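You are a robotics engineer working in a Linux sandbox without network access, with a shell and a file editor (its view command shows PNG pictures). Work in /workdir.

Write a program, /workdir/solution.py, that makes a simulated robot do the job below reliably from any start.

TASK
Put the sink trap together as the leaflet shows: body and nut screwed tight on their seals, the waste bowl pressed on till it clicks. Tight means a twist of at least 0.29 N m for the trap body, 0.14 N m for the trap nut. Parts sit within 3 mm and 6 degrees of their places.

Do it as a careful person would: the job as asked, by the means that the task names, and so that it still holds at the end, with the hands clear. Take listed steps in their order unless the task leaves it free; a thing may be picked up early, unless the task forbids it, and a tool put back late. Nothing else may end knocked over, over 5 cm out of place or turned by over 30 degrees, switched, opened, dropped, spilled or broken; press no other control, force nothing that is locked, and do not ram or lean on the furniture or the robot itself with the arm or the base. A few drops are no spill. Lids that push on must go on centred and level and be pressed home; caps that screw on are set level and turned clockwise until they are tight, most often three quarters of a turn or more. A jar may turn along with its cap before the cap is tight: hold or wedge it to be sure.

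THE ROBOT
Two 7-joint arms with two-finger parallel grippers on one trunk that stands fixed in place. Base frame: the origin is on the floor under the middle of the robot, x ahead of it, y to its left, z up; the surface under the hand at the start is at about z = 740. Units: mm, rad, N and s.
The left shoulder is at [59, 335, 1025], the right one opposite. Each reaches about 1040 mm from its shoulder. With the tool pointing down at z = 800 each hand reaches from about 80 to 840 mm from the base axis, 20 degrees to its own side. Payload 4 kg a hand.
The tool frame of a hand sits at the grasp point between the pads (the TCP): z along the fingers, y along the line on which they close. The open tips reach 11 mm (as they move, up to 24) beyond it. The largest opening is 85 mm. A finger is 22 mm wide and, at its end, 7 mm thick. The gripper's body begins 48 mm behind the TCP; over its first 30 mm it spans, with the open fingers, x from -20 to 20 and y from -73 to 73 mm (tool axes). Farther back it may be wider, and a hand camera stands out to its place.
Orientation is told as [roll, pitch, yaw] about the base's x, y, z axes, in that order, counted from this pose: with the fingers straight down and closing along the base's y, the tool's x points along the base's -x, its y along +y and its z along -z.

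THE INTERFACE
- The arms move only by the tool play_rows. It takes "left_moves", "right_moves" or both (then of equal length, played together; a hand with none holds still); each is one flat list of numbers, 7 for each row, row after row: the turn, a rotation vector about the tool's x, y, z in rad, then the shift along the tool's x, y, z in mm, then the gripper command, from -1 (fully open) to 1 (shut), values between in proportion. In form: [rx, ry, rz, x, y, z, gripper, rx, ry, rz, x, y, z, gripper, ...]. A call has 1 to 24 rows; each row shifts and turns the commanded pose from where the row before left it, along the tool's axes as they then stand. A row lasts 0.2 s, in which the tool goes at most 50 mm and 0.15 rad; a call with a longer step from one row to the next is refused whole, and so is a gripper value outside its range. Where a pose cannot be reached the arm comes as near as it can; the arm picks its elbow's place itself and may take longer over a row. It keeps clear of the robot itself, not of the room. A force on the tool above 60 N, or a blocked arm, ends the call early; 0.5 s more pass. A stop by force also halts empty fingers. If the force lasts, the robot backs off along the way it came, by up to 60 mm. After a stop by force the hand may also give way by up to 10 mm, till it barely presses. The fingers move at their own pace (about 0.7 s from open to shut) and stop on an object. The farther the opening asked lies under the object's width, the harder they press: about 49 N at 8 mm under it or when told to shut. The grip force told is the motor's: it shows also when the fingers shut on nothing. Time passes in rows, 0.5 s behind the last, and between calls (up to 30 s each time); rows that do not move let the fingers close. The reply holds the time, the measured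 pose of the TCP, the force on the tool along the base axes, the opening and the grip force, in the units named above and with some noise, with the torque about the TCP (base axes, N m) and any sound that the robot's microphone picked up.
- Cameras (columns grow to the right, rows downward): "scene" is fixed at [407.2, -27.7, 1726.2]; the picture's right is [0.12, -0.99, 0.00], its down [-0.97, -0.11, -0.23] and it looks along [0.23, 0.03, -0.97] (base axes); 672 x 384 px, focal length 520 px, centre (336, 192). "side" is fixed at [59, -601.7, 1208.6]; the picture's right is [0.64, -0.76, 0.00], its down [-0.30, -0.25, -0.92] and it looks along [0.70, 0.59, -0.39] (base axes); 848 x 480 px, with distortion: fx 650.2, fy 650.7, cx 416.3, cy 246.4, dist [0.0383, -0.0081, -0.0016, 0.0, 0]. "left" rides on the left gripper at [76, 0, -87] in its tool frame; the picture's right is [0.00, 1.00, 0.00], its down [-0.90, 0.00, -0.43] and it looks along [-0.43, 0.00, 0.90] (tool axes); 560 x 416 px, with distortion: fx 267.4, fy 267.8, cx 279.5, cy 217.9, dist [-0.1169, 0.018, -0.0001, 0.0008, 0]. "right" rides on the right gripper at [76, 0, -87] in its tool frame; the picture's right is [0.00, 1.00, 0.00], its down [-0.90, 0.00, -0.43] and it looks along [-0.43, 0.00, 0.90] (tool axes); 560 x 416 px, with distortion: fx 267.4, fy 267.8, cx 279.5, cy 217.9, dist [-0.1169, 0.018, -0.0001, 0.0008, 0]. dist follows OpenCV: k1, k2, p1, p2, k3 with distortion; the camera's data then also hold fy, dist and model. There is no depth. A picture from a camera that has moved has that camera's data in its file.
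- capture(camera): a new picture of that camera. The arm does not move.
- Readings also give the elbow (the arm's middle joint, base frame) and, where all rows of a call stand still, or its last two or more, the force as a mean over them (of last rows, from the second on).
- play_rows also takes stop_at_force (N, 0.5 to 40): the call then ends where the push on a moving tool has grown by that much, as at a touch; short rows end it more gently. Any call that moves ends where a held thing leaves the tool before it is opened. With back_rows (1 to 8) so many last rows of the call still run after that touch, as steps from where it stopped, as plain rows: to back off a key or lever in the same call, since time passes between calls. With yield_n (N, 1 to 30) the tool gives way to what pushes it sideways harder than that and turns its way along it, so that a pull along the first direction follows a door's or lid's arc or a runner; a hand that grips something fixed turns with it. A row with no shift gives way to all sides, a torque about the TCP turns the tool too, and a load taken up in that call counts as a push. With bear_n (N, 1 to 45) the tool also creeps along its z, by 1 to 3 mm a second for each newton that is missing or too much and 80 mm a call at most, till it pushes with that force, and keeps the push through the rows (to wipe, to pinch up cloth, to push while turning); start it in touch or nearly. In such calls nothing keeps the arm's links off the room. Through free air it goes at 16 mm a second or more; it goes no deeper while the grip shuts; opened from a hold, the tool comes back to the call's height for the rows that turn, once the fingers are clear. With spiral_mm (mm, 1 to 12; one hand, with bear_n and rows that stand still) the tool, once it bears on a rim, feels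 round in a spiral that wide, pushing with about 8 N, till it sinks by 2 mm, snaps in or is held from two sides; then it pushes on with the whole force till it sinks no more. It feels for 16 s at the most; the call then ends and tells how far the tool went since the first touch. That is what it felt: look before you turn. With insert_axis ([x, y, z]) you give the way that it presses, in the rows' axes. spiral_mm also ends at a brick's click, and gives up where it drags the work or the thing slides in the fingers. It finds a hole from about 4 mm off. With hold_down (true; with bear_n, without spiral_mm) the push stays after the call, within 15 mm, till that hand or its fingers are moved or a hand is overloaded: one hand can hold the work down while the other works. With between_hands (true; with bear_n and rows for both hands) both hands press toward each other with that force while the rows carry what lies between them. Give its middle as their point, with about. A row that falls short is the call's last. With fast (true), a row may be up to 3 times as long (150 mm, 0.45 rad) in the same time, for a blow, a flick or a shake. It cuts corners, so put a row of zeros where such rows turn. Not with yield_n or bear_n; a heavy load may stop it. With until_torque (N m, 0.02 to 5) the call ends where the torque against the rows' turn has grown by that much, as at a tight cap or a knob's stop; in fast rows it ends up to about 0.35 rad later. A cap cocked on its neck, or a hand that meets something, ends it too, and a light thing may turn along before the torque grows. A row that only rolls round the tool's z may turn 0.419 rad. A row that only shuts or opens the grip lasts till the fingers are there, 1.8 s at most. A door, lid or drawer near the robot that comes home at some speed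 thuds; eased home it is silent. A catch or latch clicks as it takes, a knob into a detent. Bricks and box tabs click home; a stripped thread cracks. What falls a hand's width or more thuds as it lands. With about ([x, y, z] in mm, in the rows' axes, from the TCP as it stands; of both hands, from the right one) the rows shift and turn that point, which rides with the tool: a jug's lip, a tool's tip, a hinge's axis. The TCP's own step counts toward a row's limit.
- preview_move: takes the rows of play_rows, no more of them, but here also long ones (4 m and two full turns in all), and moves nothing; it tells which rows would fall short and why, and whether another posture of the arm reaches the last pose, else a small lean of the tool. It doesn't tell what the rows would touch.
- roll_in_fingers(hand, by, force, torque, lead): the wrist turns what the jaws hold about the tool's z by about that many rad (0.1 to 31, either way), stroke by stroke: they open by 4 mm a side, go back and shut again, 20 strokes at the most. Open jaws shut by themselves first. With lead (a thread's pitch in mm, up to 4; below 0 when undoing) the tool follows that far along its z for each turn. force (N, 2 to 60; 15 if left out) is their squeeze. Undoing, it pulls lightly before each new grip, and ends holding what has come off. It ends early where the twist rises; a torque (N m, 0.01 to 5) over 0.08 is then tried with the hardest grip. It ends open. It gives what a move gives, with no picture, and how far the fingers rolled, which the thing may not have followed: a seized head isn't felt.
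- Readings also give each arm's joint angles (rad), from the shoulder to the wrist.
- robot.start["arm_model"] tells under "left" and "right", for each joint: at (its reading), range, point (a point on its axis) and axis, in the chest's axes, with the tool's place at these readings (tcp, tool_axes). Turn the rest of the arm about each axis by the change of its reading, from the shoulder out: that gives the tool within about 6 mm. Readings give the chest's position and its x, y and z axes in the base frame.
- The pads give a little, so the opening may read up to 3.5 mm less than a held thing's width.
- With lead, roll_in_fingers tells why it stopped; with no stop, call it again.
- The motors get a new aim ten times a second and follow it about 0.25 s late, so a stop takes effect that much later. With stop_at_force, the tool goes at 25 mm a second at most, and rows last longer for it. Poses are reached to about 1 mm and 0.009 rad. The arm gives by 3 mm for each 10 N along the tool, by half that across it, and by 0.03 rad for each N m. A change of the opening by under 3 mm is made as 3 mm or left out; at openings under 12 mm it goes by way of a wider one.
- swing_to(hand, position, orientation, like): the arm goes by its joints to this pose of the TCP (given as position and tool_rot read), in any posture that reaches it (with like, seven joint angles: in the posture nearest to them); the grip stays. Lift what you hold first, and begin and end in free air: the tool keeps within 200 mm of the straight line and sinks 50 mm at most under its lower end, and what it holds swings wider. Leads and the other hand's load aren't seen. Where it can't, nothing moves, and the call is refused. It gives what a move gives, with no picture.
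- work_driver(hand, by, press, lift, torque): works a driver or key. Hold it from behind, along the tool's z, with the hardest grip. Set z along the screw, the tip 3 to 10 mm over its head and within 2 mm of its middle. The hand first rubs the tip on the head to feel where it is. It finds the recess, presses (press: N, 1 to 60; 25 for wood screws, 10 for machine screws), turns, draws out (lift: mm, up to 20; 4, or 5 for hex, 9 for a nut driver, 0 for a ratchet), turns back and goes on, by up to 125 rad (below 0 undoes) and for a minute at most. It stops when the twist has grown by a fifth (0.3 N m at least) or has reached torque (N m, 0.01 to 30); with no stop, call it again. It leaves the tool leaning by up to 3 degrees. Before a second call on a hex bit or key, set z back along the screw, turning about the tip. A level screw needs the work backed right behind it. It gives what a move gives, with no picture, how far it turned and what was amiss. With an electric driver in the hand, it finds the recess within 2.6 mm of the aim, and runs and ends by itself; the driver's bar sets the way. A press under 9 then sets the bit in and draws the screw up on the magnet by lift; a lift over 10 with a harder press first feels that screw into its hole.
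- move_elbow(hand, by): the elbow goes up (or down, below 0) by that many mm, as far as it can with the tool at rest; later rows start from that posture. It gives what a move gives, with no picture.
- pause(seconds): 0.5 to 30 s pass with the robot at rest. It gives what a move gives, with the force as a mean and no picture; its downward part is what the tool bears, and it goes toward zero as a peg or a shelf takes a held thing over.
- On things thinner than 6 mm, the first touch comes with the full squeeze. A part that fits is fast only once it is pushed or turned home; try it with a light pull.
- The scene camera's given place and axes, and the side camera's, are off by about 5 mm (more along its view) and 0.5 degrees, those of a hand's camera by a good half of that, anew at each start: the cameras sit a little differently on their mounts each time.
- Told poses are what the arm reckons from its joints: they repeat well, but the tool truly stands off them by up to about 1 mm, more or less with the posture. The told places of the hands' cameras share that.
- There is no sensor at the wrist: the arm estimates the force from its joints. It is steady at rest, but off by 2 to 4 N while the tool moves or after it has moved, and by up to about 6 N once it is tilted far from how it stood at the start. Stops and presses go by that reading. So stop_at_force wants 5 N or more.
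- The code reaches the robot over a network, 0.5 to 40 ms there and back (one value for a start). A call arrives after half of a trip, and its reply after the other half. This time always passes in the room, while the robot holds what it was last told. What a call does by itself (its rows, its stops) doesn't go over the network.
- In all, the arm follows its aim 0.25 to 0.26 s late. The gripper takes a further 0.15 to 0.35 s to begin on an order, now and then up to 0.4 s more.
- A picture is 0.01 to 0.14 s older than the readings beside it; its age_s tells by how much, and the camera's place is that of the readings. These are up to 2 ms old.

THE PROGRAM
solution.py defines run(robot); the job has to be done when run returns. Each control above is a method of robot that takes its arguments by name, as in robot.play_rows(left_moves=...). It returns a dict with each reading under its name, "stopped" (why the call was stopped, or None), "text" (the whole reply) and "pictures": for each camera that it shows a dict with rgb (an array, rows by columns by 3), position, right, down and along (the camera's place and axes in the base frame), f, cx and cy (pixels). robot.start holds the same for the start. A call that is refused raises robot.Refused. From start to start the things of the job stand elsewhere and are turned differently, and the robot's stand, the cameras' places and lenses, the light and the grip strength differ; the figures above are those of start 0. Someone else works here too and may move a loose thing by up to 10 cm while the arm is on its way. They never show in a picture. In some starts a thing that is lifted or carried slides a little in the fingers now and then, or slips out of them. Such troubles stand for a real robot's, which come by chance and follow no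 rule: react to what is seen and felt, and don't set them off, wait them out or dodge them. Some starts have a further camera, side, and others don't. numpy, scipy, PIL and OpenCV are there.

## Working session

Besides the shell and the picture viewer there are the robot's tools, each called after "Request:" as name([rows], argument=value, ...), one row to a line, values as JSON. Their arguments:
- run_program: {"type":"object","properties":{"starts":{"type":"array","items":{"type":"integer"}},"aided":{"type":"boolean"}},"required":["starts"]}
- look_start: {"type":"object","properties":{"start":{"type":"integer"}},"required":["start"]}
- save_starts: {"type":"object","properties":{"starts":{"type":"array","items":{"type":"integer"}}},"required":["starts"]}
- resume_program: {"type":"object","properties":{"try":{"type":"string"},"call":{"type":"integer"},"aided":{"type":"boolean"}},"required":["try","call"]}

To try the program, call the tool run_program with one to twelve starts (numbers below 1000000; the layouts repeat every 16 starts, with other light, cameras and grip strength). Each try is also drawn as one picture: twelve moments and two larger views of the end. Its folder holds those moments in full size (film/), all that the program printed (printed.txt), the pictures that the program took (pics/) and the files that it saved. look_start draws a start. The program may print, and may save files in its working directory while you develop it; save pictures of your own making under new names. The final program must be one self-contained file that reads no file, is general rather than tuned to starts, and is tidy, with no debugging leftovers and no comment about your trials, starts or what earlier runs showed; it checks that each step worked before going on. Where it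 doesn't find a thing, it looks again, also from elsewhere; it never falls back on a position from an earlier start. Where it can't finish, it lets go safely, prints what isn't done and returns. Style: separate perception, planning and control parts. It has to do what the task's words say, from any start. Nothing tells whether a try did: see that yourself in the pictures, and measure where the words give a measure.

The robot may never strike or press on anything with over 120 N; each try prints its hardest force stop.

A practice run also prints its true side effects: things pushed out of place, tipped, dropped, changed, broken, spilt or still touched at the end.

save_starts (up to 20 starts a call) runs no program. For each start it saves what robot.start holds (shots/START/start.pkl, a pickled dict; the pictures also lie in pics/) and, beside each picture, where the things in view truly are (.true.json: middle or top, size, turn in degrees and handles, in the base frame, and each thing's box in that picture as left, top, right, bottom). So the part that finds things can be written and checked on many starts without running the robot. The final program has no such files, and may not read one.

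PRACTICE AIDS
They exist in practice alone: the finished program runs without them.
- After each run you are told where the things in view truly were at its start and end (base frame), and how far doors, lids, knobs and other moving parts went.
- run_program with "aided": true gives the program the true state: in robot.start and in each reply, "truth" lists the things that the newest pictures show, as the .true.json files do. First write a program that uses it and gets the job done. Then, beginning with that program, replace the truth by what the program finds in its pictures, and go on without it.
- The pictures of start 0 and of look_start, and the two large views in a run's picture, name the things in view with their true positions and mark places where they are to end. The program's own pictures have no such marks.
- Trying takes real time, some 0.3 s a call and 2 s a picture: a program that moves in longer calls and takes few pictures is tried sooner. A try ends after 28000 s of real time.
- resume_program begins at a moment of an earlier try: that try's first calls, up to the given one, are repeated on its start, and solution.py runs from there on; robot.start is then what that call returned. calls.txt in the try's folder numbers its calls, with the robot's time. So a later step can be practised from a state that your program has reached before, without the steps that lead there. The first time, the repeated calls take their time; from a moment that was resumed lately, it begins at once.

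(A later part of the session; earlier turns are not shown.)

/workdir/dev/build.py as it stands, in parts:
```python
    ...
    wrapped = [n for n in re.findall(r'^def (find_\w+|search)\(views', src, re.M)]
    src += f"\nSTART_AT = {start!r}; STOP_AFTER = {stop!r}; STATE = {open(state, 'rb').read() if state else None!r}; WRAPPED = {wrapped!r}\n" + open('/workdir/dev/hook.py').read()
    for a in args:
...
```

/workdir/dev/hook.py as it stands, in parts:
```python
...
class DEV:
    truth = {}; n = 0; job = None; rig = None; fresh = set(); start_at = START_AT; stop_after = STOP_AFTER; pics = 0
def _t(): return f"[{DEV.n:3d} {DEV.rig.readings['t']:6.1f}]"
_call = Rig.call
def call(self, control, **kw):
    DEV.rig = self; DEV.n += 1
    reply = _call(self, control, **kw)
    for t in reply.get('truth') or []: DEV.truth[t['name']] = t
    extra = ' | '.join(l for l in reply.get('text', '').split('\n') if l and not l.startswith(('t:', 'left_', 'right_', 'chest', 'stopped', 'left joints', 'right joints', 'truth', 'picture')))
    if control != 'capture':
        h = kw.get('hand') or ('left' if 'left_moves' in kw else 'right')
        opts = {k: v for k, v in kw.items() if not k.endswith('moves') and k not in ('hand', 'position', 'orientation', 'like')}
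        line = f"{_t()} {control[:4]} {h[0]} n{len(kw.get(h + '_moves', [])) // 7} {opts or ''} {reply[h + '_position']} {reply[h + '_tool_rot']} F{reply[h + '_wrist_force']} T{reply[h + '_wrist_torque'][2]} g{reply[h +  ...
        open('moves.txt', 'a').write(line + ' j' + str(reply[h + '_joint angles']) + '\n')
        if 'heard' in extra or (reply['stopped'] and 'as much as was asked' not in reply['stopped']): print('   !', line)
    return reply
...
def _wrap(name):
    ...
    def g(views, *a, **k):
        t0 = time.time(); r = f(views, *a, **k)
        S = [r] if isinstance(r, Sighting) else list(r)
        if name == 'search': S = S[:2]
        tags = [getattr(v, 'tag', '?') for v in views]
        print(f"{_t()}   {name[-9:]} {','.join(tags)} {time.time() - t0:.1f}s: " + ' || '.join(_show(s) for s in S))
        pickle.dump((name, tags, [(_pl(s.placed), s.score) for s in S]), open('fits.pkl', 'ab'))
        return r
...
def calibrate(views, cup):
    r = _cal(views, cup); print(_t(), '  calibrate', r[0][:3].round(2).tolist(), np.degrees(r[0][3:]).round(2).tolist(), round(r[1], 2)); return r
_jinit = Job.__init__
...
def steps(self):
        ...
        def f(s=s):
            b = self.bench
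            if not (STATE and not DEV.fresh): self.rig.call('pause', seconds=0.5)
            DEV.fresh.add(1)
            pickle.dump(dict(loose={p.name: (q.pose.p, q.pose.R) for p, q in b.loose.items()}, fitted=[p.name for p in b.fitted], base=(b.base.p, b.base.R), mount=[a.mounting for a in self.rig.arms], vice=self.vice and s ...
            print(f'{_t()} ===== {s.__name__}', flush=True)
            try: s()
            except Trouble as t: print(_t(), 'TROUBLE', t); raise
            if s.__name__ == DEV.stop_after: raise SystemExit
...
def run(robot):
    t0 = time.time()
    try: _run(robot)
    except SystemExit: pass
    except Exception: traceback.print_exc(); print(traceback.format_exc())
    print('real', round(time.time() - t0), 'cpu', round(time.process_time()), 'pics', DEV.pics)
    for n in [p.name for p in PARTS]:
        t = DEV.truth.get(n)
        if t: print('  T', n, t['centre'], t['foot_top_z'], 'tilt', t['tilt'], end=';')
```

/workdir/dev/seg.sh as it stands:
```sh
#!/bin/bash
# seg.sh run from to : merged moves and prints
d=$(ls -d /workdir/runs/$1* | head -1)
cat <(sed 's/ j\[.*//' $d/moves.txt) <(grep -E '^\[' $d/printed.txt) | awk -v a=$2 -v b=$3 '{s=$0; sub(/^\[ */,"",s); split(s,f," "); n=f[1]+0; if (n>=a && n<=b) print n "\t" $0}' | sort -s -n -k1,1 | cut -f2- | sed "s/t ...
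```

```bash
cd /workdir; sed -n 1,330p src/60_job.py
```

```text
# ======================================================================================
# The job
# ======================================================================================

DOWN_POSTURE = (-0.3, 0.5, -0.8, 1.55, 0.37, 1.25, 2.55)
SIDE_POSTURE = (-0.85, 1.05, -0.7, 2.05, -0.82, 0.9, 2.6)
SEARCH_ORDER = (CUP_SEAL, PIPE_SEAL, NUT, BODY, CUP, BOWL, PIPE, STRAINER, STOPPER)
SEARCH_BOUNDS = (340.0, 860.0, -520.0, 520.0)
SURVEY_PLACES = ((600, 200, 1000), (480, 130, 1000), (560, 330, 980), (660, 110, 970))
SEEN = 0.45
BODY_TWIST = 0.29
NUT_TWIST = 0.14
ATTEMPTS = 4


class Bench:
    """What is known about the parts: where the loose ones lie, and the trap as far as it stands."""

    def __init__(self, rig):
        self.rig = rig
        self.loose = {}
        self.fitted = ()
        self.base = Pose(WORK_SPOT)

    @property
    def trap(self):
        return Placed(assembly(self.fitted), self.base)

    def things(self, without=None):
        loose = [placed for part, placed in self.loose.items() if part is not without]
        return loose + ([self.trap] if self.fitted else [])

    def obstacles(self, arm, without=None):
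        return self.things(without) + [self.rig.other(arm).gripper]

    def note_trap(self, placed):
        self.base = upright(*placed.pose.p[:2], TABLE, heading_of(placed.pose.R[:, 0]))

    def add(self, part):
        self.loose.pop(part, None)
        if part not in self.fitted:
            self.fitted += (part,)

    def over_trap(self, placed):
        return bool(self.fitted) and np.linalg.norm((placed.middle - self.base.p)[:2]) < 25

    def encloses(self, placed):
        """Whether a part has come down over or into the trap's top."""
        return self.over_trap(placed) and placed.pose.p[2] < TABLE + self.trap.part.height + 1

    def on_trap(self, part):
        """Whether a part that is not yet fitted was last known to be on the trap."""
        return part in self.loose and self.over_trap(self.loose[part])

    def search(self, views, parts):
        """Look for loose parts in pictures and note those that are found."""
        for part in (part for part in SEARCH_ORDER if part in parts):
            self.loose.pop(part, None)
            foot = TRAY_RAILS if part in SEALS else TABLE if part is CUP else TRAY_FLOOR
            sightings = search(views, Placed(part, upright(0, 0, foot)), SEARCH_BOUNDS, self.things())
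            if sightings and sightings[0].score > SEEN:
                self.loose[part] = sightings[0].placed

    def locate(self, view, part, reach):
        """Measure a loose part near its last place. Returns whether it was there."""
        others = self.things(part)
        sighting = find_near([view], self.loose[part], others, reach)
        if sighting.score < SEEN:
            return False
        placed = sighting.placed
        levels = (TABLE, TRAY_FLOOR, TRAY_RAILS) if part in SEALS else (TABLE, TRAY_FLOOR)
        if view.slack < 1:
            drop = min((z - placed.pose.p[2] for z in levels), key=abs)
            ray = placed.middle - view.camera.p
            placed = measure([view], Placed(part, placed.pose.shifted(ray * drop / ray[2])), others, 0.3).placed
        else:
            placed = Placed(part, placed.pose.at_height(TABLE))
        self.loose[part] = placed
        return True


class Job:
    """The leaflet's steps, each with its checks. Any step can be begun again after a trouble."""

    def __init__(self, robot):
        self.rig = Rig(robot)
        self.left, self.right = self.rig.arms
        self.bench = Bench(self.rig)
        self.vice = None

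    # ---------------------------------------------------------------- moving about

    def go_home(self, arm):
        """Bring an empty hand to its resting pose, pointing down in a known posture."""
        if not arm.points_down:
            arm.move(self.far_watch_pose(arm))
        elif arm.pose.p[2] < 980:
            self.travel(arm, pointing_down([450, 250 * arm.sign, 1000], arm.yaw_of(arm.aim)))
        arm.swing(pointing_down([480, 250 * arm.sign, 1000]), DOWN_POSTURE)

    def far_watch_pose(self, arm):
        return pointing_sideways([420, 240 * arm.sign, 980], -arm.sign * np.pi / 2, 0.3)

    def go_watch(self, arm):
        """Bring an empty hand to where its camera sees the trap from the side."""
        if arm.points_down:
            self.travel(arm, pointing_down([450, 250 * arm.sign, 1000], arm.yaw_of(arm.aim)))
            arm.swing(self.far_watch_pose(arm), SIDE_POSTURE)
        if arm.gap < OPEN - 3:
            arm.grip(OPEN)
        goal = watch_pose(arm, self.bench.trap)
        if np.linalg.norm(goal.p - arm.aim.p) > 8:
            arm.move(goal)

    def take_sides(self, arm):
        """Make one hand the worker, pointing down, and the other the watcher."""
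        if not arm.points_down:
            self.go_home(arm)
        self.go_watch(self.rig.other(arm))

    def travel(self, arm, goal):
        """Take a downward hand to a pose: empty well above the parts, loaded low over the table."""
        if arm.load:
            lowest = arm.pose.p[2] + CARRY_HEIGHT - arm.held.skin[:, 2].min()
            speed, margin = (35.0), 10.0
        else:
            lowest, speed, margin = min(HOVER_HEIGHT, goal.p[2]), 45.0, 20.0
        arm.move(*plan_route(arm, goal, lowest, self.bench.obstacles(arm), margin), speed=speed)

    def side_views(self, arm):
        """Pictures from a working hand and from the hand that watches it."""
        return [arm.look(), self.rig.other(arm).look(slack=1.0)]

    # ---------------------------------------------------------------- loose parts

    def survey(self, arms, parts):
        """Look over the table, from more places if need be, until the parts are found."""
        views = []
        for x, y, z in SURVEY_PLACES:
            for arm in arms:
                self.travel(arm, pointing_down([x, y * arm.sign, z]))
                views.append(arm.look(slack=1.0))
            self.bench.search(views, parts)
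            parts = [part for part in parts if part not in self.bench.loose]
            if not parts:
                return

    def hover_over(self, arm, part):
        """Bring the hand over a loose part and see it there."""
        for _ in range(4):
            if part not in self.bench.loose:
                self.survey([arm], [part])
            if part not in self.bench.loose:
                break
            goal = pointing_down(self.bench.loose[part].pose.at_height(HOVER_HEIGHT).p)
            self.travel(arm, lifted_clear(goal, arm.gap, self.bench.obstacles(arm), 15.0))
            view = arm.look()
            if self.bench.locate(view, part, reach=20):
                return
            self.bench.search([view], [part])
        raise Trouble(f"the {part.name} was not found")

    def pick(self, arm, part):
        """Take a loose part from the table or a tray."""
        bench = self.bench
        self.hover_over(arm, part)
        grip, yaws = GRIPS[part], arm.sign * np.arange(-0.4, 2.8, 0.2)
        arm.grip(grip.opening)
        grasp = plan_grasp(bench.loose[part], yaws, bench.obstacles(arm, part))

        arm.move(grasp.at_height(arm.aim.p[2]))
        if arm.feel(grasp.raised(grip.rise), force=10.0):
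            raise Trouble(f"something stands in the way to the {part.name}")
        if not bench.locate(arm.look(), part, reach=8):
            raise Trouble(f"the {part.name} is no longer where it was")
        self.take(arm, part, arm.yaw_of(grasp), lift=max(12.0, CARRY_HEIGHT - bench.loose[part].pose.p[2]))

    def take(self, arm, part, yaw, lift):
        """Come down round a part that has just been measured, grip it and lift it."""
        self.reach_round(arm, self.bench.loose[part], yaw)
        self.close_on(arm)
        arm.load = squared(self.bench.loose.pop(part).seen_from(arm.pose), arm.grasp)
        arm.move(arm.aim.raised(lift), speed=10.0)
        self.check_load(arm)

    def reach_round(self, arm, placed, yaw):
        """Lower the open fingers on either side of a part."""
        grasp, arm.grasp = grasp_pose(placed, yaw), GRIPS[placed.part]
        if arm.gap < arm.grasp.opening - 2.5:
            arm.grip(arm.grasp.opening)
        arm.settle(grasp.raised(arm.grasp.rise), tolerance=0.8)
        if arm.feel(grasp) and arm.pose.p[2] > grasp.p[2] + 2:
            raise Trouble(f"the fingers came down on the {placed.part.name}")
        arm.settle(grasp, tolerance=0.7)

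    def close_on(self, arm):
        """Shut the jaws on the part between them."""
        if abs(arm.grip(SHUT) - arm.grasp.width) > 2.5:
            raise Trouble(f"the jaws did not shut on the {arm.grasp.part.name} as they should")

    def check_load(self, arm):
        """Make sure that the part has come along."""
        if arm.mounting is None or arm.load.part in SEALS:
            self.note_load(arm, Sighting(arm.held, 1.0))
        else:
            self.note_load(arm, find_in_hand([arm.look()], arm.held, arm.pose, self.bench.things()))

    def note_load(self, arm, sighting):
        part = arm.load.part
        if abs(arm.gap - arm.grasp.width) > 3:
            raise Lost(f"the {part.name} is not in the fingers")
        if sighting.score < SEEN - 0.1:
            raise Trouble(f"the {part.name} does not sit in the fingers as it should")
        arm.load = sighting.placed.seen_from(arm.pose)

    def let_go(self, arm, rise=0.0):
        """Open the fingers and draw back until they are clear of the part, and by at least rise."""
        if arm.load:
            self.bench.loose[arm.load.part], arm.load = arm.held, None
        arm.grip(arm.grasp.opening)
        arm.back_off(max(rise, arm.grasp.rise))

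    def put_down(self, arm, spot):
        """Stand the held part on the table."""
        part = arm.load.part
        goal = tool_for(arm.load, spot, pointing_down(spot))
        self.travel(arm, goal.raised(22))
        arm.feel(goal.raised(-3), speed=2.0)
        self.let_go(arm)
        self.bench.loose[part] = standing(self.bench.loose[part])

    # ---------------------------------------------------------------- work on the trap

    def note_trap(self, sighting):
        if sighting.score < SEEN - 0.1:
            raise Trouble("the trap is not where it was")
        self.bench.note_trap(sighting.placed)

    def sight_trap(self, views, reach=12.0):
        self.note_trap(find_near(views, self.bench.trap, reach=reach, lift=0.4, turned=False))

    def sight_rider(self, arm, part, askew=False):
        """See how a part sits on the trap. Returns its middle's height over its seat, or None."""
        bench = self.bench
        trap, rider = find_trap_and_rider(self.side_views(arm), bench.trap, part, askew)
        self.note_trap(trap)
        if rider.score < SEEN - 0.1:
            return None
        bench.loose[part] = rider.placed
        return rider.placed.middle[2] - part.middle[2] - trap.placed.pose.p[2] - SEAT[part]

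    def height_over_seat(self, arm, part):
        above = self.sight_rider(arm, part)
        if above is None:
            raise Trouble(f"the {part.name} does not sit on the trap as it should")
        return above

    def line_up(self, arm):
        """Bring the held part onto the trap's axis, just over its top."""
        bench, part = self.bench, arm.load.part

        def over(height):
            foot = bench.base.p + (bench.trap.part.height + height) * UP
            return tool_for(arm.load, foot, pointing_down(foot))

        self.travel(arm, over(14))
        for attempt in range(4):
            trap, held = find_trap_and_load(self.side_views(arm), bench.trap, arm.held, arm.pose)
            self.note_load(arm, held)
            self.note_trap(trap)
            off = np.linalg.norm((held.placed.pose.p - bench.base.p)[:2])
            if attempt > 0 and off < 0.6:
                return
            arm.settle(over(4), tolerance=0.45)
            if attempt > 0 and off < 1.0:
                return

    def lower_onto(self, arm, height, force):
        """Lower the held part along the trap's axis until its foot is at a height over the table."""
        goal = arm.aim.raised(TABLE + height - arm.held.pose.p[2])
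        if arm.load.part in SEALS:
            arm.feel(goal, force=5.0, speed=1.5)
            return
        if arm.feel(goal.raised(-2.0), speed=2.0):
            arm.bear(force)
        if arm.pose.p[2] > goal.p[2] + 3:
            arm.bear(force + 4, rows=10, spiral_mm=3)
        if arm.pose.p[2] > goal.p[2] + 3:
            raise Trouble(f"the {arm.load.part.name} does not go into its place")

    def set_on_trap(self, arm, part, height, force=8.0):
        """Fetch a part and set it on the trap, unless it is seen to sit there squarely already."""
        self.take_sides(arm)
        if self.bench.on_trap(part) and self.sits_squarely(arm, part, height):
            return
        if self.bench.on_trap(part):
            placed = self.bench.loose[part]
            arm.grip(GRIPS[part].opening)
            self.take(arm, part, yaw_for_tilt(arm, placed),
                      lift=max(12.0, TABLE + self.bench.trap.part.height + 12 - placed.pose.p[2]))
        else:
            self.pick(arm, part)
        self.line_up(arm)
        self.lower_onto(arm, height, force)
        top = max(self.bench.trap.part.height + TABLE, arm.held.skin[:, 2].max())
        self.let_go(arm, top + 36 - arm.pose.p[2])

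    def sits_squarely(self, arm, part, height):
        """Look for a part on the trap; forget it if it is not there."""
        bench = self.bench
        top = max(bench.trap.part.height + TABLE, bench.loose[part].skin[:, 2].max())
        self.travel(arm, pointing_down(bench.base.at_height(top + 45).p))
        above = self.sight_rider(arm, part, askew=True)
        if above is None:
            del bench.loose[part]
            return False
        placed = bench.loose[part]
        off = np.linalg.norm((placed.middle - bench.base.p)[:2])
        if part in SEALS:
            return off < 4
        return off < 2 and placed.pose.tilt < 0.06 and above < height - SEAT[part] + 2.5

    def confirm(self, arm, part):
        if abs(self.height_over_seat(arm, part)) > 2 or self.bench.loose[part].pose.tilt > 0.07:
            raise Trouble(f"the {part.name} is not in its place")
        self.bench.add(part)

    def push_down(self, arm, gap, yaw, start, end, force):
        """Push with the fingertips, a gap apart round the trap's axis, from one height to another."""
```

```bash
cd /workdir; sed -n 331,640p src/60_job.py; cat dev/vt.py; cat dev/showfit.py; cat dev/ik.py; ls runs | tail -20
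```

```text
        reach = fingertip_reach(gap)
        arm.grip(gap)
        arm.roll_to(yaw)
        arm.settle(pointing_down(self.bench.base.p + (start + reach) * UP, yaw), tolerance=0.45)
        arm.feel(arm.aim.raised(end - start), force=force, speed=2.0)

    def seat_seal(self, arm, seal, gap, force):
        """Push a seal down its neck with the fingertips until it lies level on its seat."""
        top = self.bench.trap.part.height
        for _ in range(5):
            above = self.height_over_seat(arm, seal)
            placed = self.bench.loose[seal]
            if above < 1.3 and placed.pose.tilt < 0.05:
                self.bench.add(seal)
                return
            yaw = yaw_along(arm, heading_of(placed.pose.axis)) if placed.pose.tilt > 0.05 else 0.0
            start = max(placed.skin[:, 2].max() - TABLE, top) + 4
            self.push_down(arm, gap, yaw, start, SEAT[seal] + seal.height - 0.5, force)
            if arm.pose.p[2] - fingertip_reach(gap) > TABLE + SEAT[seal] + seal.height + 1:
                arm.bear(force, rows=15)
            arm.back_off(6)
            arm.grip(gap + 12)
            arm.move(arm.aim.at_height(TABLE + top + 40))
        raise Trouble(f"the {seal.name} does not go down to its seat")

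    def take_neck(self, arm, above=0.0):
        """Grip the body's neck from above, at the hand's present yaw."""
        self.reach_round(arm, Placed(BODY, self.bench.base.raised(SEAT[BODY] + above)), arm.yaw_of(arm.aim))
        self.close_on(arm)

    def turn_by_neck(self, arm, angle, push, above=0.0):
        """One clockwise stroke on the body's neck.

        A push keeps the cup from turning along; without one, the whole trap turns and is slid
        back to the work spot.
        """
        self.take_neck(arm, above)
        if push:
            arm.bear(push, rows=int(np.ceil(angle / 0.25)), roll=angle)
        else:
            arm.move(Pose([*WORK_SPOT[:2], arm.aim.p[2]], turn(-angle * UP) @ arm.aim.R), speed=5.0)
        self.bench.base = Pose([*arm.pose.p[:2], TABLE], turn(-angle * UP) @ self.bench.base.R)
        self.let_go(arm)

    def point_spout(self, arm, heading, push=0.0):
        """Turn the trap clockwise on the table until its spout has about this heading."""
        for _ in range(4):
            angle = (heading_of(self.bench.base.R[:, 0]) - heading + 0.35) % (2 * np.pi) - 0.35
            if angle < 0.35:
                return
            arm.roll_to(min(angle, STROKE) + 0.3)
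            self.sight_trap(self.side_views(arm))
            self.turn_by_neck(arm, min(angle, STROKE), push)
        raise Trouble("the trap does not turn")

    def close_vice(self, arm, goal, width):
        """Take hold of the trap from the side."""
        self.vice = arm
        arm.move(goal.advanced(-70))
        if arm.feel(goal, force=9.0) and np.linalg.norm(arm.pose.p - goal.p) > 3:
            raise Trouble("the holding hand does not get round the trap")
        arm.settle(goal, tolerance=0.6)
        if abs(arm.grip(SHUT) - width) > 3:
            raise Trouble("the holding hand did not shut on the trap")

    def open_vice(self):
        arm, self.vice = self.vice, None
        arm.grip(OPEN)
        arm.back_off(70)
        self.go_watch(arm)

    def tighten(self, arm, wanted, reach):
        """Twist what the hand grips against the holding hand. Returns the greatest twist measured."""
        def twist():
            return (arm.twist() - self.vice.twist()) / 2

        rest = [Pose()] * 3
        arm.play(rest)
        idle, start, peak, stalled = twist(), arm.yaw_of(arm.pose), 0.0, 0
        while peak < wanted and stalled < 8 and start - arm.yaw_of(arm.pose) < reach:
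            arm.play([Pose(R=turn((0.01 if peak > 0.15 else 0.022) * UP))] + rest)
            now = twist() - idle
            stalled = stalled + 1 if 0.25 < peak and now < peak + 0.02 else 0
            peak = max(peak, now)
        return peak

    # ---------------------------------------------------------------- the steps

    def get_ready(self):
        for arm in self.rig.arms:
            arm.grip(OPEN)
            self.go_home(arm)
        self.survey(self.rig.arms, PARTS)
        for arm in self.rig.arms:
            self.travel(arm, pointing_down([480, 250 * arm.sign, 1000]))

    def set_out_cup(self):
        """Stand the cup in the open, where both hands get at it."""
        bench = self.bench
        if CUP not in bench.loose:
            self.survey(self.rig.arms, [CUP])
        if CUP not in bench.loose:
            raise Trouble("the trap cup was not found")
        first = self.left if bench.loose[CUP].pose.p[1] > 0 else self.right
        for arm in (first, self.rig.other(first)):
            if self.rig.other(arm).pose.p[2] < 980:
                self.go_home(self.rig.other(arm))
            self.hover_over(arm, CUP)
            if np.linalg.norm((bench.loose[CUP].pose.p - WORK_SPOT)[:2]) > 20:
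                self.pick(arm, CUP)
                self.put_down(arm, WORK_SPOT)
            self.calibrate_camera(arm)
        bench.note_trap(bench.loose[CUP])
        bench.add(CUP)

    def calibrate_camera(self, arm):
        arm.mounting = None
        arm.grip(OPEN)
        self.hover_over(arm, CUP)
        cup, views = self.bench.loose[CUP], []
        for ahead, height, yaw in ((70, 95, 0.0), (0, 90, 0.0), (0, 90, 1.5), (0, 90, 3.0)):
            arm.roll_to(arm.sign * yaw)
            arm.move(pointing_down(cup.pose.at_height(TABLE + height).p + [ahead, 0, 0], arm.sign * yaw))
            views.append(arm.look())
        arm.roll_to(0.0)
        mounting, score = calibrate(views, Placed(CUP, cup.pose.at_height(TABLE)))
        if score < SEEN:
            raise Trouble("the cup did not stay put while the camera was checked against it")
        arm.mounting = mounting

    def fit_cup_seal(self):
        """The red seal goes over the cup's neck, down to its shoulder."""
        self.set_on_trap(self.left, CUP_SEAL, CUP.height - 2)
        self.seat_seal(self.left, CUP_SEAL, gap=51.0, force=12.0)

    def fit_body(self):
        """The body is set on the cup's thread and screwed down until it sinks no more."""
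        arm, bench, last = self.left, self.bench, np.inf
        self.set_on_trap(arm, BODY, SEAT[BODY] + 9)
        for _ in range(12):
            arm.roll_to(STROKE + 0.3)
            above = self.height_over_seat(arm, BODY)
            if above < 2.0 and last - above < 0.7:
                bench.note_trap(Placed(BODY, Pose(bench.base.p, bench.loose[BODY].pose.R)))
                bench.add(BODY)
                return
            last = above
            self.turn_by_neck(arm, STROKE, push=15.0, above=above)
        raise Trouble("the trap body does not screw down")

    def tighten_body(self):
        """The body is twisted tight while the other hand holds the cup, with the spout out of its way."""
        arm, bench, yaw = self.left, self.bench, 1.5 * np.pi + 0.2
        self.take_sides(arm)
        self.travel(arm, pointing_down(bench.base.raised(bench.trap.part.height + 34).p, arm.yaw_of(arm.aim)))
        self.point_spout(arm, np.radians(115), push=15.0)
        arm.roll_to(yaw)
        self.sight_trap(self.side_views(arm))
        self.take_neck(arm)
        self.close_vice(self.right, cup_vice_pose(self.right, bench.trap), GRIPS[CUP].width)
        twist = self.tighten(arm, BODY_TWIST + 0.23, reach=0.7)
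        bench.base = bench.base.turned((arm.yaw_of(arm.pose) - yaw) * UP)
        arm.grip(arm.grasp.opening)
        self.open_vice()
        arm.back_off(arm.grasp.rise)
        if twist < BODY_TWIST + 0.1:
            raise Trouble("the trap body is not tight yet")
        print(f"The trap body is tight: {twist:.2f} N m.")

    def turn_spout_away(self):
        """The spout is turned away from the left hand, which is to hold the body later."""
        arm, bench = self.left, self.bench
        self.take_sides(arm)
        self.travel(arm, pointing_down(bench.base.raised(bench.trap.part.height + 34).p, arm.yaw_of(arm.aim)))
        self.point_spout(arm, np.radians(-90))
        arm.roll_to(0.0)
        self.sight_trap(self.side_views(arm))
        self.go_home(arm)

    def fit_pipe(self):
        """The dip pipe slides into the body, black band up."""
        self.set_on_trap(self.left, PIPE, SEAT[PIPE])
        self.confirm(self.left, PIPE)

    def fit_pipe_seal(self):
        """The blue seal is pushed down the pipe onto the body's neck."""
        self.set_on_trap(self.left, PIPE_SEAL, self.bench.trap.part.height - 2)
        self.seat_seal(self.left, PIPE_SEAL, gap=34.3, force=24.0)

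    def fit_nut(self):
        """The nut goes over the pipe and is screwed tight on the blue seal while the body is held."""
        arm, bench = self.right, self.bench
        self.set_on_trap(arm, NUT, SEAT[NUT] + 8.5)
        above = self.height_over_seat(arm, NUT)
        self.close_vice(self.left, barrel_vice_pose(self.left, bench.trap), 52.0)
        self.reach_round(arm, Placed(NUT, bench.base.raised(SEAT[NUT] + above)), arm.yaw_of(arm.aim))
        for _ in range(4):
            if arm.screw(by=9.0, lead=3.0, torque=0.2):
                break
        arm.roll_to(max(arm.yaw_of(arm.aim), -4.4), per_row=0.15)
        self.close_on(arm)
        twist = self.tighten(arm, NUT_TWIST + 0.2, reach=0.7)
        self.let_go(arm, TABLE + bench.trap.part.height + 34 - arm.pose.p[2])
        self.open_vice()
        arm.roll_to(0.0)
        if twist < NUT_TWIST + 0.12:
            raise Trouble("the trap nut is not tight yet")
        self.confirm(arm, NUT)
        print(f"The trap nut is tight: {twist:.2f} N m.")
        self.go_home(arm)

    def fit_bowl(self):
        """The waste bowl is set on the pipe and pressed until it clicks."""
        arm, top = self.right, SEAT[BOWL] + BOWL.height

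        def clicked():
            return any("snap" in sound or "click" in sound for sound in self.rig.sounds)

        if not self.bench.on_trap(BOWL):
            self.rig.sounds.clear()
        self.set_on_trap(arm, BOWL, SEAT[BOWL] + 1)
        if not clicked():
            self.height_over_seat(arm, BOWL)
            self.push_down(arm, 45.0, 0.0, top + 6, top - 2, force=7.0)
            for force in (16, 24, 32, 39, 45):
                arm.bear(force)
                if clicked():
                    break
            arm.back_off(30)
        if not clicked():
            raise Trouble("the waste bowl did not click")
        self.confirm(arm, BOWL)

    def fit_strainer(self):
        """The strainer is laid into the bowl."""
        self.set_on_trap(self.right, STRAINER, SEAT[STRAINER], force=10.0)
        self.confirm(self.right, STRAINER)

    def fit_stopper(self):
        """The stopper is pushed into the strainer."""
        self.set_on_trap(self.right, STOPPER, SEAT[STOPPER], force=22.0)
        self.confirm(self.right, STOPPER)

    def stand_clear(self):
        self.travel(self.right, pointing_down([450, -250, 1030]))

    def steps(self):
        return [self.get_ready, self.set_out_cup, self.fit_cup_seal, self.fit_body, self.tighten_body,
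                self.turn_spout_away, self.fit_pipe, self.fit_pipe_seal, self.fit_nut, self.fit_bowl,
                self.fit_strainer, self.fit_stopper, self.stand_clear]

    # ---------------------------------------------------------------- after a trouble

    def recover(self, trouble):
        """Let go of everything safely and bring the hands to where a step can begin again."""
        bench = self.bench
        for arm in self.rig.arms:
            arm.aim = arm.pose
            if not arm.points_down:
                continue
            if arm.load and not isinstance(trouble, Lost) and not bench.encloses(arm.held):
                arm.move(arm.aim.raised(15))
                self.put_down(arm, PARKING_SPOT * [1, arm.sign, 1])
            elif arm.load:
                held, arm.load = arm.held, None
                bench.loose[held.part] = held if bench.over_trap(held) else standing(held)
                arm.grip(arm.grasp.opening)
            elif arm.reading("grip_force") > 5:
                arm.grip(arm.gap + 18)
        if self.vice:
            self.open_vice()
        for arm in self.rig.arms:
            if arm.points_down:
                nearby = [thing.skin[:, 2].max() + 45 for thing in bench.things()
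                          if np.linalg.norm((thing.middle - arm.pose.p)[:2]) < 100]
                arm.move(arm.aim.at_height(max([arm.aim.p[2] + 15, HOVER_HEIGHT, *nearby])), speed=25.0)

    def carry_out(self, step):
        """Do a step, beginning again after each trouble. Returns whether it got done."""
        trouble = None
        for _ in range(ATTEMPTS):
            try:
                if trouble:
                    self.recover(trouble)
                step()
                return True
            except Trouble as new_trouble:
                trouble = new_trouble
                print(f"{step.__name__.replace('_', ' ')}: {trouble}")
        return False


def run(robot):
    job = Job(robot)
    steps = job.steps()
    for index, step in enumerate(steps):
        if not job.carry_out(step):
            print("Not done: " + ", ".join(step.__name__.replace("_", " ") for step in steps[index:]))
            return
    print("The trap is put together.")
import sys, glob, pickle, json, time, os
src = ''.join(open(f).read() for f in sorted(glob.glob('/workdir/src/[0-9]*.py')))
exec(compile(src, 'sol', 'exec'))
np.set_printoptions(suppress=True, linewidth=200, precision=2)
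BY = {p.name: p for p in PARTS}
def load013(f):
    d = pickle.load(open(f, 'rb'))
    v = View(d['pic'], [Gripper(Pose(d['p'], d['R']), d['gap'])]); v.raw = d['pic']['rgb']
    return v, d['truth']
def rep_hands(rep):
    return [Gripper(Pose(rep[h + '_position'], Rotation.from_euler('xyz', rep[h + '_tool_rot']).as_matrix() @ FINGERS_DOWN), rep[h + '_finger_gap']) for h in ('left', 'right')]
def truth_pose(t):
    c = np.array(t['centre'], float); yaw = np.radians(t['yaw']); part = BY[t['name']]
    z = t['foot_top_z'][0]
    if part is BODY: c -= 13.5 * level(yaw)
    return Placed(part, upright(c[0], c[1], z, yaw))
def draw(view, placeds, others=(), box=None, s=3, hands=False):
    im = np.clip(getattr(view, 'raw', view.rgb), 0, 255).astype(np.uint8)
    if box is None:
        uv = np.concatenate([view.project(p.skin) for p in placeds]); c = (uv.min(0) + uv.max(0)) / 2; r = (uv.max(0) - uv.min(0)).max() / 2 + 15
        box = (c[0] - r, c[1] - r, 2 * r, 2 * r); s = s / (2 * r) if s > 20 else s
    x0, y0, w, h = box
    M = np.array([[s, 0, -x0 * s], [0, s, -y0 * s]], float)
    im = cv2.warpAffine(im, M, (int(round(w * s)), int(round(h * s))), flags=cv2.INTER_CUBIC)
    for p in placeds:
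        e = view.edges(p, [o for o in [*others, *placeds] if o is not p])
        if not len(e.local): continue
        uv = view.project(p.pose.to_world(e.local))
        off, cert = view.find_edges(p.part.tone, uv, e.normals, 2)
        for q, o, c, wt in zip(uv, off, cert, e.weights):
            q = (q - [x0, y0]) * s
            col = (0, 255, 0) if c * np.exp(-(o / 1.2) ** 2) > 0.4 else (255, 0, 255)
            cv2.circle(im, (int(q[0] * 16), int(q[1] * 16)), 20 if wt > 0.45 else 12, col, -1, cv2.LINE_AA, 4)
    if hands:
        for g in view.hands:
            for lo, hi in g.boxes(False):
                for a in range(3):
                    for i in (0, 1):
                        for j in (0, 1):
                            P = np.zeros((12, 3)); P[:, a] = np.linspace(lo[a], hi[a], 12); P[:, (a + 1) % 3] = (lo, hi)[i][(a + 1) % 3]; P[:, (a + 2) % 3] = (lo, hi)[j][(a + 2) % 3]
                            P = g.pose.to_world(P); P = P[view.camera.to_local(P)[:, 2] > 15]
                            if len(P) > 1: cv2.polylines(im, [((view.project(P) - [x0, y0]) * s).astype(np.int32)], False, (0, 255, 255), 1)
    return im
def mosaic(ims, cols, out='/workdir/view/a.png'):
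    w = max(i.shape[1] for i in ims); h = max(i.shape[0] for i in ims)
    W = np.zeros((h * ((len(ims) + cols - 1) // cols), w * cols, 3), np.uint8)
    for k, i in enumerate(ims): W[(k // cols) * h:(k // cols) * h + i.shape[0], (k % cols) * w:(k % cols) * w + i.shape[1]] = i
    cv2.imwrite(out, W[:, :, ::-1])
def label(im, text):
    cv2.putText(im, text, (3, 14), 0, 0.45, (0, 0, 0), 3, cv2.LINE_AA); cv2.putText(im, text, (3, 14), 0, 0.45, (255, 255, 0), 1, cv2.LINE_AA); return im
def loadv(f):
    d = pickle.load(open(f, 'rb'))
    rgb = cv2.imdecode(d['rgb'], cv2.IMREAD_UNCHANGED); p, R = d['camera']
    pic = dict(position=p, right=R[:, 0], down=R[:, 1], along=R[:, 2], f=d['focal'][0], fy=d['focal'][1], cx=d['centre'][0], cy=d['centre'][1], dist=d['dist'], rgb=rgb)
    v = View(pic, [Gripper(Pose(a, b), g) for a, b, g in d['hands']], d['slack']); v.raw = rgb; v.truth = d['truth']; v.tag = os.path.basename(f)[1:-4]
    return v
def loadfits(run):
    out = []; f = open(f'{run}/fits.pkl', 'rb')
    while True:
        try: name, tags, S = pickle.load(f)
        except EOFError: return out
        out.append((name, tags, [Sighting(Placed(BY[n] if isinstance(n, str) else assembly(tuple(BY[q] for q in n)), Pose(p, R)), s) for (n, p, R), s in S]))
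"""showfit.py run tag... : pictures with the fits that used them"""
exec(open('/workdir/dev/vt.py').read())
run = glob.glob('/workdir/runs/' + sys.argv[1] + '*')[0]; F = loadfits(run); ims = []
for a in sys.argv[2:]:
    for f in sorted(glob.glob(f'{run}/v{int(a):03d}?.pkl')):
        v = loadv(f); S = [S for n, tags, S in F if v.tag in tags]
        P = [s.placed for s in S[-1]] if S else []
        ims.append(label(draw(v, P, box=(0, 0, 560, 416), s=1.4 if len(sys.argv) < 7 else 1.0), v.tag + ' ' + ' '.join(f'{s.score:.2f}' for s in (S[-1] if S else []))))
mosaic(ims, 2 if len(ims) < 5 else 3)
exec(open('/workdir/dev/vt.py').read())
from scipy.optimize import least_squares
S = pickle.load(open('/workdir/shots/5/start.pkl', 'rb')); M = S['arm_model']
chest = np.array(S['chest position'])
def fk(h, q, pts=False):
    m = M[h]; J = [dict(at=a, point=p, axis=x) for a, p, x in zip(m['at'], m['point'], m['axis'])]
    T = Pose(); P = []
    for j, a in zip(J, q):
        P.append(T.to_world(j['point']) + chest)
        R = turn(unit(j['axis']) * (a - j['at'])); T = T @ Pose(np.array(j['point']) - R @ j['point'], R)
    out = (T @ Pose(m['tcp'], np.array(m['tool_axes']).T)).shifted(chest)
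    return (out, P) if pts else out
def ik(h, pose, q0, j3=None):
    def f(q):
        T = fk(h, q); return np.r_[(T.p - pose.p), 200 * rotvec_of(T.R @ pose.R.T), 0.5 * (q - q0), 0 if j3 is None else 200 * (q[2] - j3)]
    r = least_squares(f, q0); return r.x, np.linalg.norm(r.fun[:6])
if __name__ == '__main__':
    print(fk('right', S['right_joint angles']).p, S['right_position'], fk('right', S['right_joint angles']).R.round(2))
    q0 = np.array([-0.564, 1.531, -1.038, 2.059, -0.36, 0.026, 2.168])
    for name, pose in (('cupvise', pointing_sideways([420, 0, 765], np.pi / 2, np.radians(27)).advanced(-5)), ('watch', pointing_sideways([420, -115, 830], np.pi / 2, 0.15)), ('pre', pointing_sideways([420, 0, 765], np.pi / 2, np.radians(27)).advanced(-100)), ('far', pointing_sideways([420, -170, 900], np.pi / 2, 0.3))):
        for j3 in (-0.4, -0.7, -1.0, -1.3, -1.6):
            q, e = ik('right', pose, q0, j3); print(name, q, round(e, 1), fk('right', q, True)[1][3].round())
032_start5
033_start5
034_start5
035_start0
035_start3
035_start8
036_start0
037_start0
038_start0
038_start1
038_start10
038_start11
038_start12
038_start2
038_start3
038_start4
038_start6
038_start7
038_start8
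038_start9
```

```bash
cd /workdir; python3 - <<'E'
s=open('dev/hook.py').read()
s=s.replace("def _t(): return", "def log(*a): open('log.txt', 'a').write(' '.join(map(str, a)) + '\\n')\n_print = print\ndef print(*a, **k): _print(*a, **k); log(_t() if DEV.rig else '', '>>>', *a)\ndef _t(): return")
s=s.replace("print('   !', line)","log('   !', line)")
s=s.replace('        print(f"{_t()}   {name[-9:]}','        log(f"{_t()}   {name[-9:]}')
s=s.replace("print(_t(), '  calibrate'","log(_t(), '  calibrate'")
s=s.replace("print(f'{_t()} ===== {s.__name__}', flush=True)","log(f'{_t()} ===== {s.__name__}')")
s=s.replace("except Trouble as t: print(_t(), 'TROUBLE', t); raise","except Trouble as t: log(_t(), 'TROUBLE', t); raise")
s=s.replace("print('real', round(time.time() - t0), 'cpu', round(time.process_time()), 'pics', DEV.pics)","log('real', round(time.time() - t0), 'cpu', round(time.process_time()), 'pics', DEV.pics)")
s=s.replace("if t: print('  T', n, t['centre'], t['foot_top_z'], 'tilt', t['tilt'], end=';')","if t: log('  T', n, t['centre'], t['foot_top_z'], 'tilt', t['tilt'])")
open('dev/hook.py','w').write(s)
s=open('dev/seg.sh').read()
s=s.replace("$d/printed.txt","$(ls $d/log.txt $d/printed.txt 2>/dev/null | head -1)")
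open('dev/seg.sh','w').write(s)
E
grep -n "print(" dev/hook.py; ls runs/038_start0 | head -30; grep -n "=====" runs/038_start0/printed.txt | head -30; cat runs/038_start0/printed.txt | tail -12 | cut -c1-400
```

```text
10:def print(*a, **k): _print(*a, **k); log(_t() if DEV.rig else '', '>>>', *a)
92:    except Exception: traceback.print_exc(); print(traceback.format_exc())
calls.txt
film
film.png
fits.pkl
moves.txt
pics
printed.txt
solution.py
state_fit_body_134.pkl
state_fit_bowl_417.pkl
state_fit_cup_seal_62.pkl
state_fit_nut_350.pkl
state_fit_pipe_280.pkl
state_fit_pipe_seal_312.pkl
state_fit_stopper_481.pkl
state_fit_stopper_508.pkl
state_fit_stopper_548.pkl
state_fit_stopper_568.pkl
state_fit_strainer_452.pkl
state_get_ready_1.pkl
state_set_out_cup_12.pkl
state_tighten_body_227.pkl
state_turn_spout_away_262.pkl
v007l.pkl
v009r.pkl
v014r.pkl
v016r.pkl
v020r.pkl
v032r.pkl
v034r.pkl
1:[  1    1.1] ===== get_ready
11:[ 12   24.6] ===== set_out_cup
20:[ 62   86.8] ===== fit_cup_seal
30:[134  175.1] ===== fit_body
43:[227  335.4] ===== tighten_body
47:[262  384.2] ===== turn_spout_away
50:[280  410.1] ===== fit_pipe
57:[312  447.0] ===== fit_pipe_seal
64:[350  497.2] ===== fit_nut
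74:[417  691.4] ===== fit_bowl
84:[452  736.8] ===== fit_strainer
91:[481  778.4] ===== fit_stopper
99:[508  819.0] ===== fit_stopper
108:[548  861.8] ===== fit_stopper
114:[568  893.4] ===== fit_stopper
[558  874.2]   d_in_hand 558r 0.1s: stopper 0.45 [418.9  13.2 956.7] tilt24.2 err[-0.3  5.7  2.2] tt0
[561  879.4]   _and_load 560r,561l 1.0s: trap 0.58 [417.1   1.1 739.9] tilt0.0 sp-92 err[-0.9  1.1 -0.1] tt0 || stopper 0.32 [429.    0.4 943.4] tilt0.7 err[  5.2  -0.5 -10.7] tt24
[561  879.4] TROUBLE the waste stopper does not sit in the fingers as it should
fit stopper: the waste stopper does not sit in the fingers as it should
[568  893.4] ===== fit_stopper
[570  895.1]   find_near 570r 0.0s: stopper 0.58 [ 397.9 -140.8  741. ] tilt0.0 err[ 2.9 -0.8 -2.1] tt0
[574  901.6]   find_near 574r 0.0s: stopper 0.42 [ 398.2 -137.9  740. ] tilt0.0 err[ 3.2  2.1 -3.1] tt0
[574  901.6] TROUBLE the waste stopper is no longer where it was
fit stopper: the waste stopper is no longer where it was
Not done: fit stopper, stand clear
real 1499 cpu 47 pics 134
  T trap cup [418.0, 0.0, 767.0] [740.0, 794.0] tilt 0;  T cup seal [419.0, -1.0, 779.0] [776.0, 781.0] tilt 0;  T trap body [418.0, -14.0, 818.0] [781.0, 855.0] tilt 0;  T dip pipe [418.0, 0.0, 861.0] [811.0, 911.0] tilt 0;  T pipe seal [418.0, -1.0, 858.0] [855.0, 861.0] tilt 0;  T trap nut [418.0, 0.0, 854.0] [843.0, 865.0] tilt 0;  T waste bowl [418.0, 0.0, 916.0] [895.0, 937.0] tilt 0;  T was
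```

```bash
cd /workdir; for s in 0 1 2 3 4 6 7 8 9 10 11 12; do echo "--- $s"; grep -E "TROUBLE|Not done|put together" runs/038_start$s/printed.txt | cut -c1-130; done
```

```text
--- 0
[501  804.8] TROUBLE the waste stopper does not sit in the fingers as it should
[546  858.5] TROUBLE the waste stopper is not in its place
[561  879.4] TROUBLE the waste stopper does not sit in the fingers as it should
[574  901.6] TROUBLE the waste stopper is no longer where it was
Not done: fit stopper, stand clear
--- 1
[150  189.5] TROUBLE the cup seal does not go down to its seat
[213  261.0] TROUBLE the cup seal does not go down to its seat
[278  336.8] TROUBLE the cup seal does not go down to its seat
[351  417.2] TROUBLE the cup seal does not go down to its seat
Not done: fit cup seal, fit body, tighten body, turn spout away, fit pipe, fit pipe seal, fit nut, fit bowl, fit strainer, fit sto
--- 2
[144  192.2] TROUBLE the cup seal does not go down to its seat
[204  258.1] TROUBLE the cup seal does not go down to its seat
[505  798.7] TROUBLE the waste bowl is no longer where it was
[607  926.2] TROUBLE the waste stopper is not in its place
The trap is put together.
--- 3
[106  148.3] TROUBLE the trap body is no longer where it was
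[348  511.3] TROUBLE the left hand does not come free
[491  803.9] TROUBLE the right hand does not reach where it should
[494  810.7] TROUBLE the right hand does not reach where it should
Not done: fit stopper, stand clear
--- 4
[365  534.0] TROUBLE the pipe seal does not go down to its seat
[541  866.5] TROUBLE the waste stopper is not in its place
[560  891.7] TROUBLE the waste stopper does not sit in the fingers as it should
[582  924.1] TROUBLE the waste stopper does not sit in the fingers as it should
[617  970.0] TROUBLE the waste stopper does not sit on the trap as it should
Not done: fit stopper, stand clear
--- 6
[ 77  125.5] TROUBLE the cup seal slipped out of the fingers
[ 93  147.9] TROUBLE the fingers came down on the cup seal
[103  161.2] TROUBLE the fingers came down on the cup seal
[113  174.5] TROUBLE the fingers came down on the cup seal
Not done: fit cup seal, fit body, tighten body, turn spout away, fit pipe, fit pipe seal, fit nut, fit bowl, fit strainer, fit sto
--- 7
[ 61   85.3] TROUBLE the cup did not stay put while the camera was checked against it
[203  255.2] TROUBLE the cup seal does not go down to its seat
[261  326.5] TROUBLE the cup seal does not go down to its seat
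[330  405.5] TROUBLE the cup seal does not go down to its seat
[388  475.3] TROUBLE the cup seal does not go down to its seat
Not done: fit cup seal, fit body, tighten body, turn spout away, fit pipe, fit pipe seal, fit nut, fit bowl, fit strainer, fit sto
--- 8
[ 44   62.9] TROUBLE the cup did not stay put while the camera was checked against it
[ 63   79.4] TROUBLE the cup did not stay put while the camera was checked against it
[ 82   96.0] TROUBLE the cup did not stay put while the camera was checked against it
[101  112.4] TROUBLE the cup did not stay put while the camera was checked against it
Not done: set out cup, fit cup seal, fit body, tighten body, turn spout away, fit pipe, fit pipe seal, fit nut, fit bowl, fit stra
--- 9
[ 61   84.3] TROUBLE the cup did not stay put while the camera was checked against it
[535  849.5] TROUBLE the waste stopper does not sit in the fingers as it should
[568  893.5] TROUBLE the waste stopper is not in its place
[593  919.1] TROUBLE the waste stopper is not in its place
[618  944.5] TROUBLE the waste stopper is not in its place
Not done: fit stopper, stand clear
--- 10
[148  191.4] TROUBLE the cup seal does not go down to its seat
[207  261.5] TROUBLE the cup seal does not go down to its seat
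[632  944.8] TROUBLE the waste stopper is not in its place
[655  972.2] TROUBLE the waste stopper does not sit in the fingers as it should
[677 1003.7] TROUBLE the waste stopper does not sit in the fingers as it should
[699 1035.6] TROUBLE the waste stopper does not sit in the fingers as it should
Not done: fit stopper, stand clear
--- 11
[240  360.9] TROUBLE the left hand does not reach where it should
Not done: fit pipe, fit pipe seal, fit nut, fit bowl, fit strainer, fit stopper, stand clear
--- 12
[462  743.6] TROUBLE the waste stopper is not in its place
[477  756.7] TROUBLE the trap is not where it was
[499  788.4] TROUBLE the trap is not where it was
[521  820.0] TROUBLE the waste stopper does not sit in the fingers as it should
Not done: fit stopper, stand clear
```

View /workdir/start0/pics/000_scene.png

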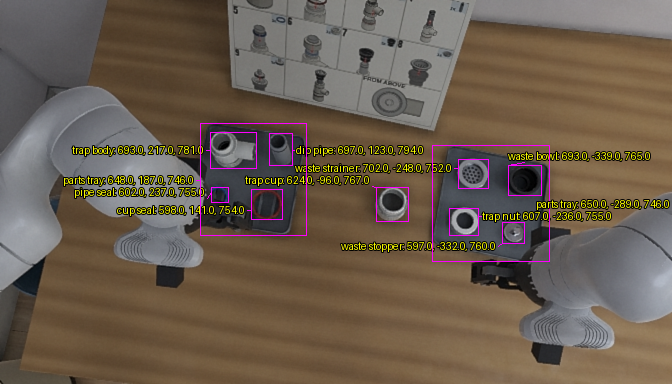

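```bash
cd /workdir; dev/seg.sh 038_start1/ 62 150 200 | tail -95
```

```text
sed: can't read /workdir/runs/038_start1/calls.txt/moves.txt: Not a directory
```

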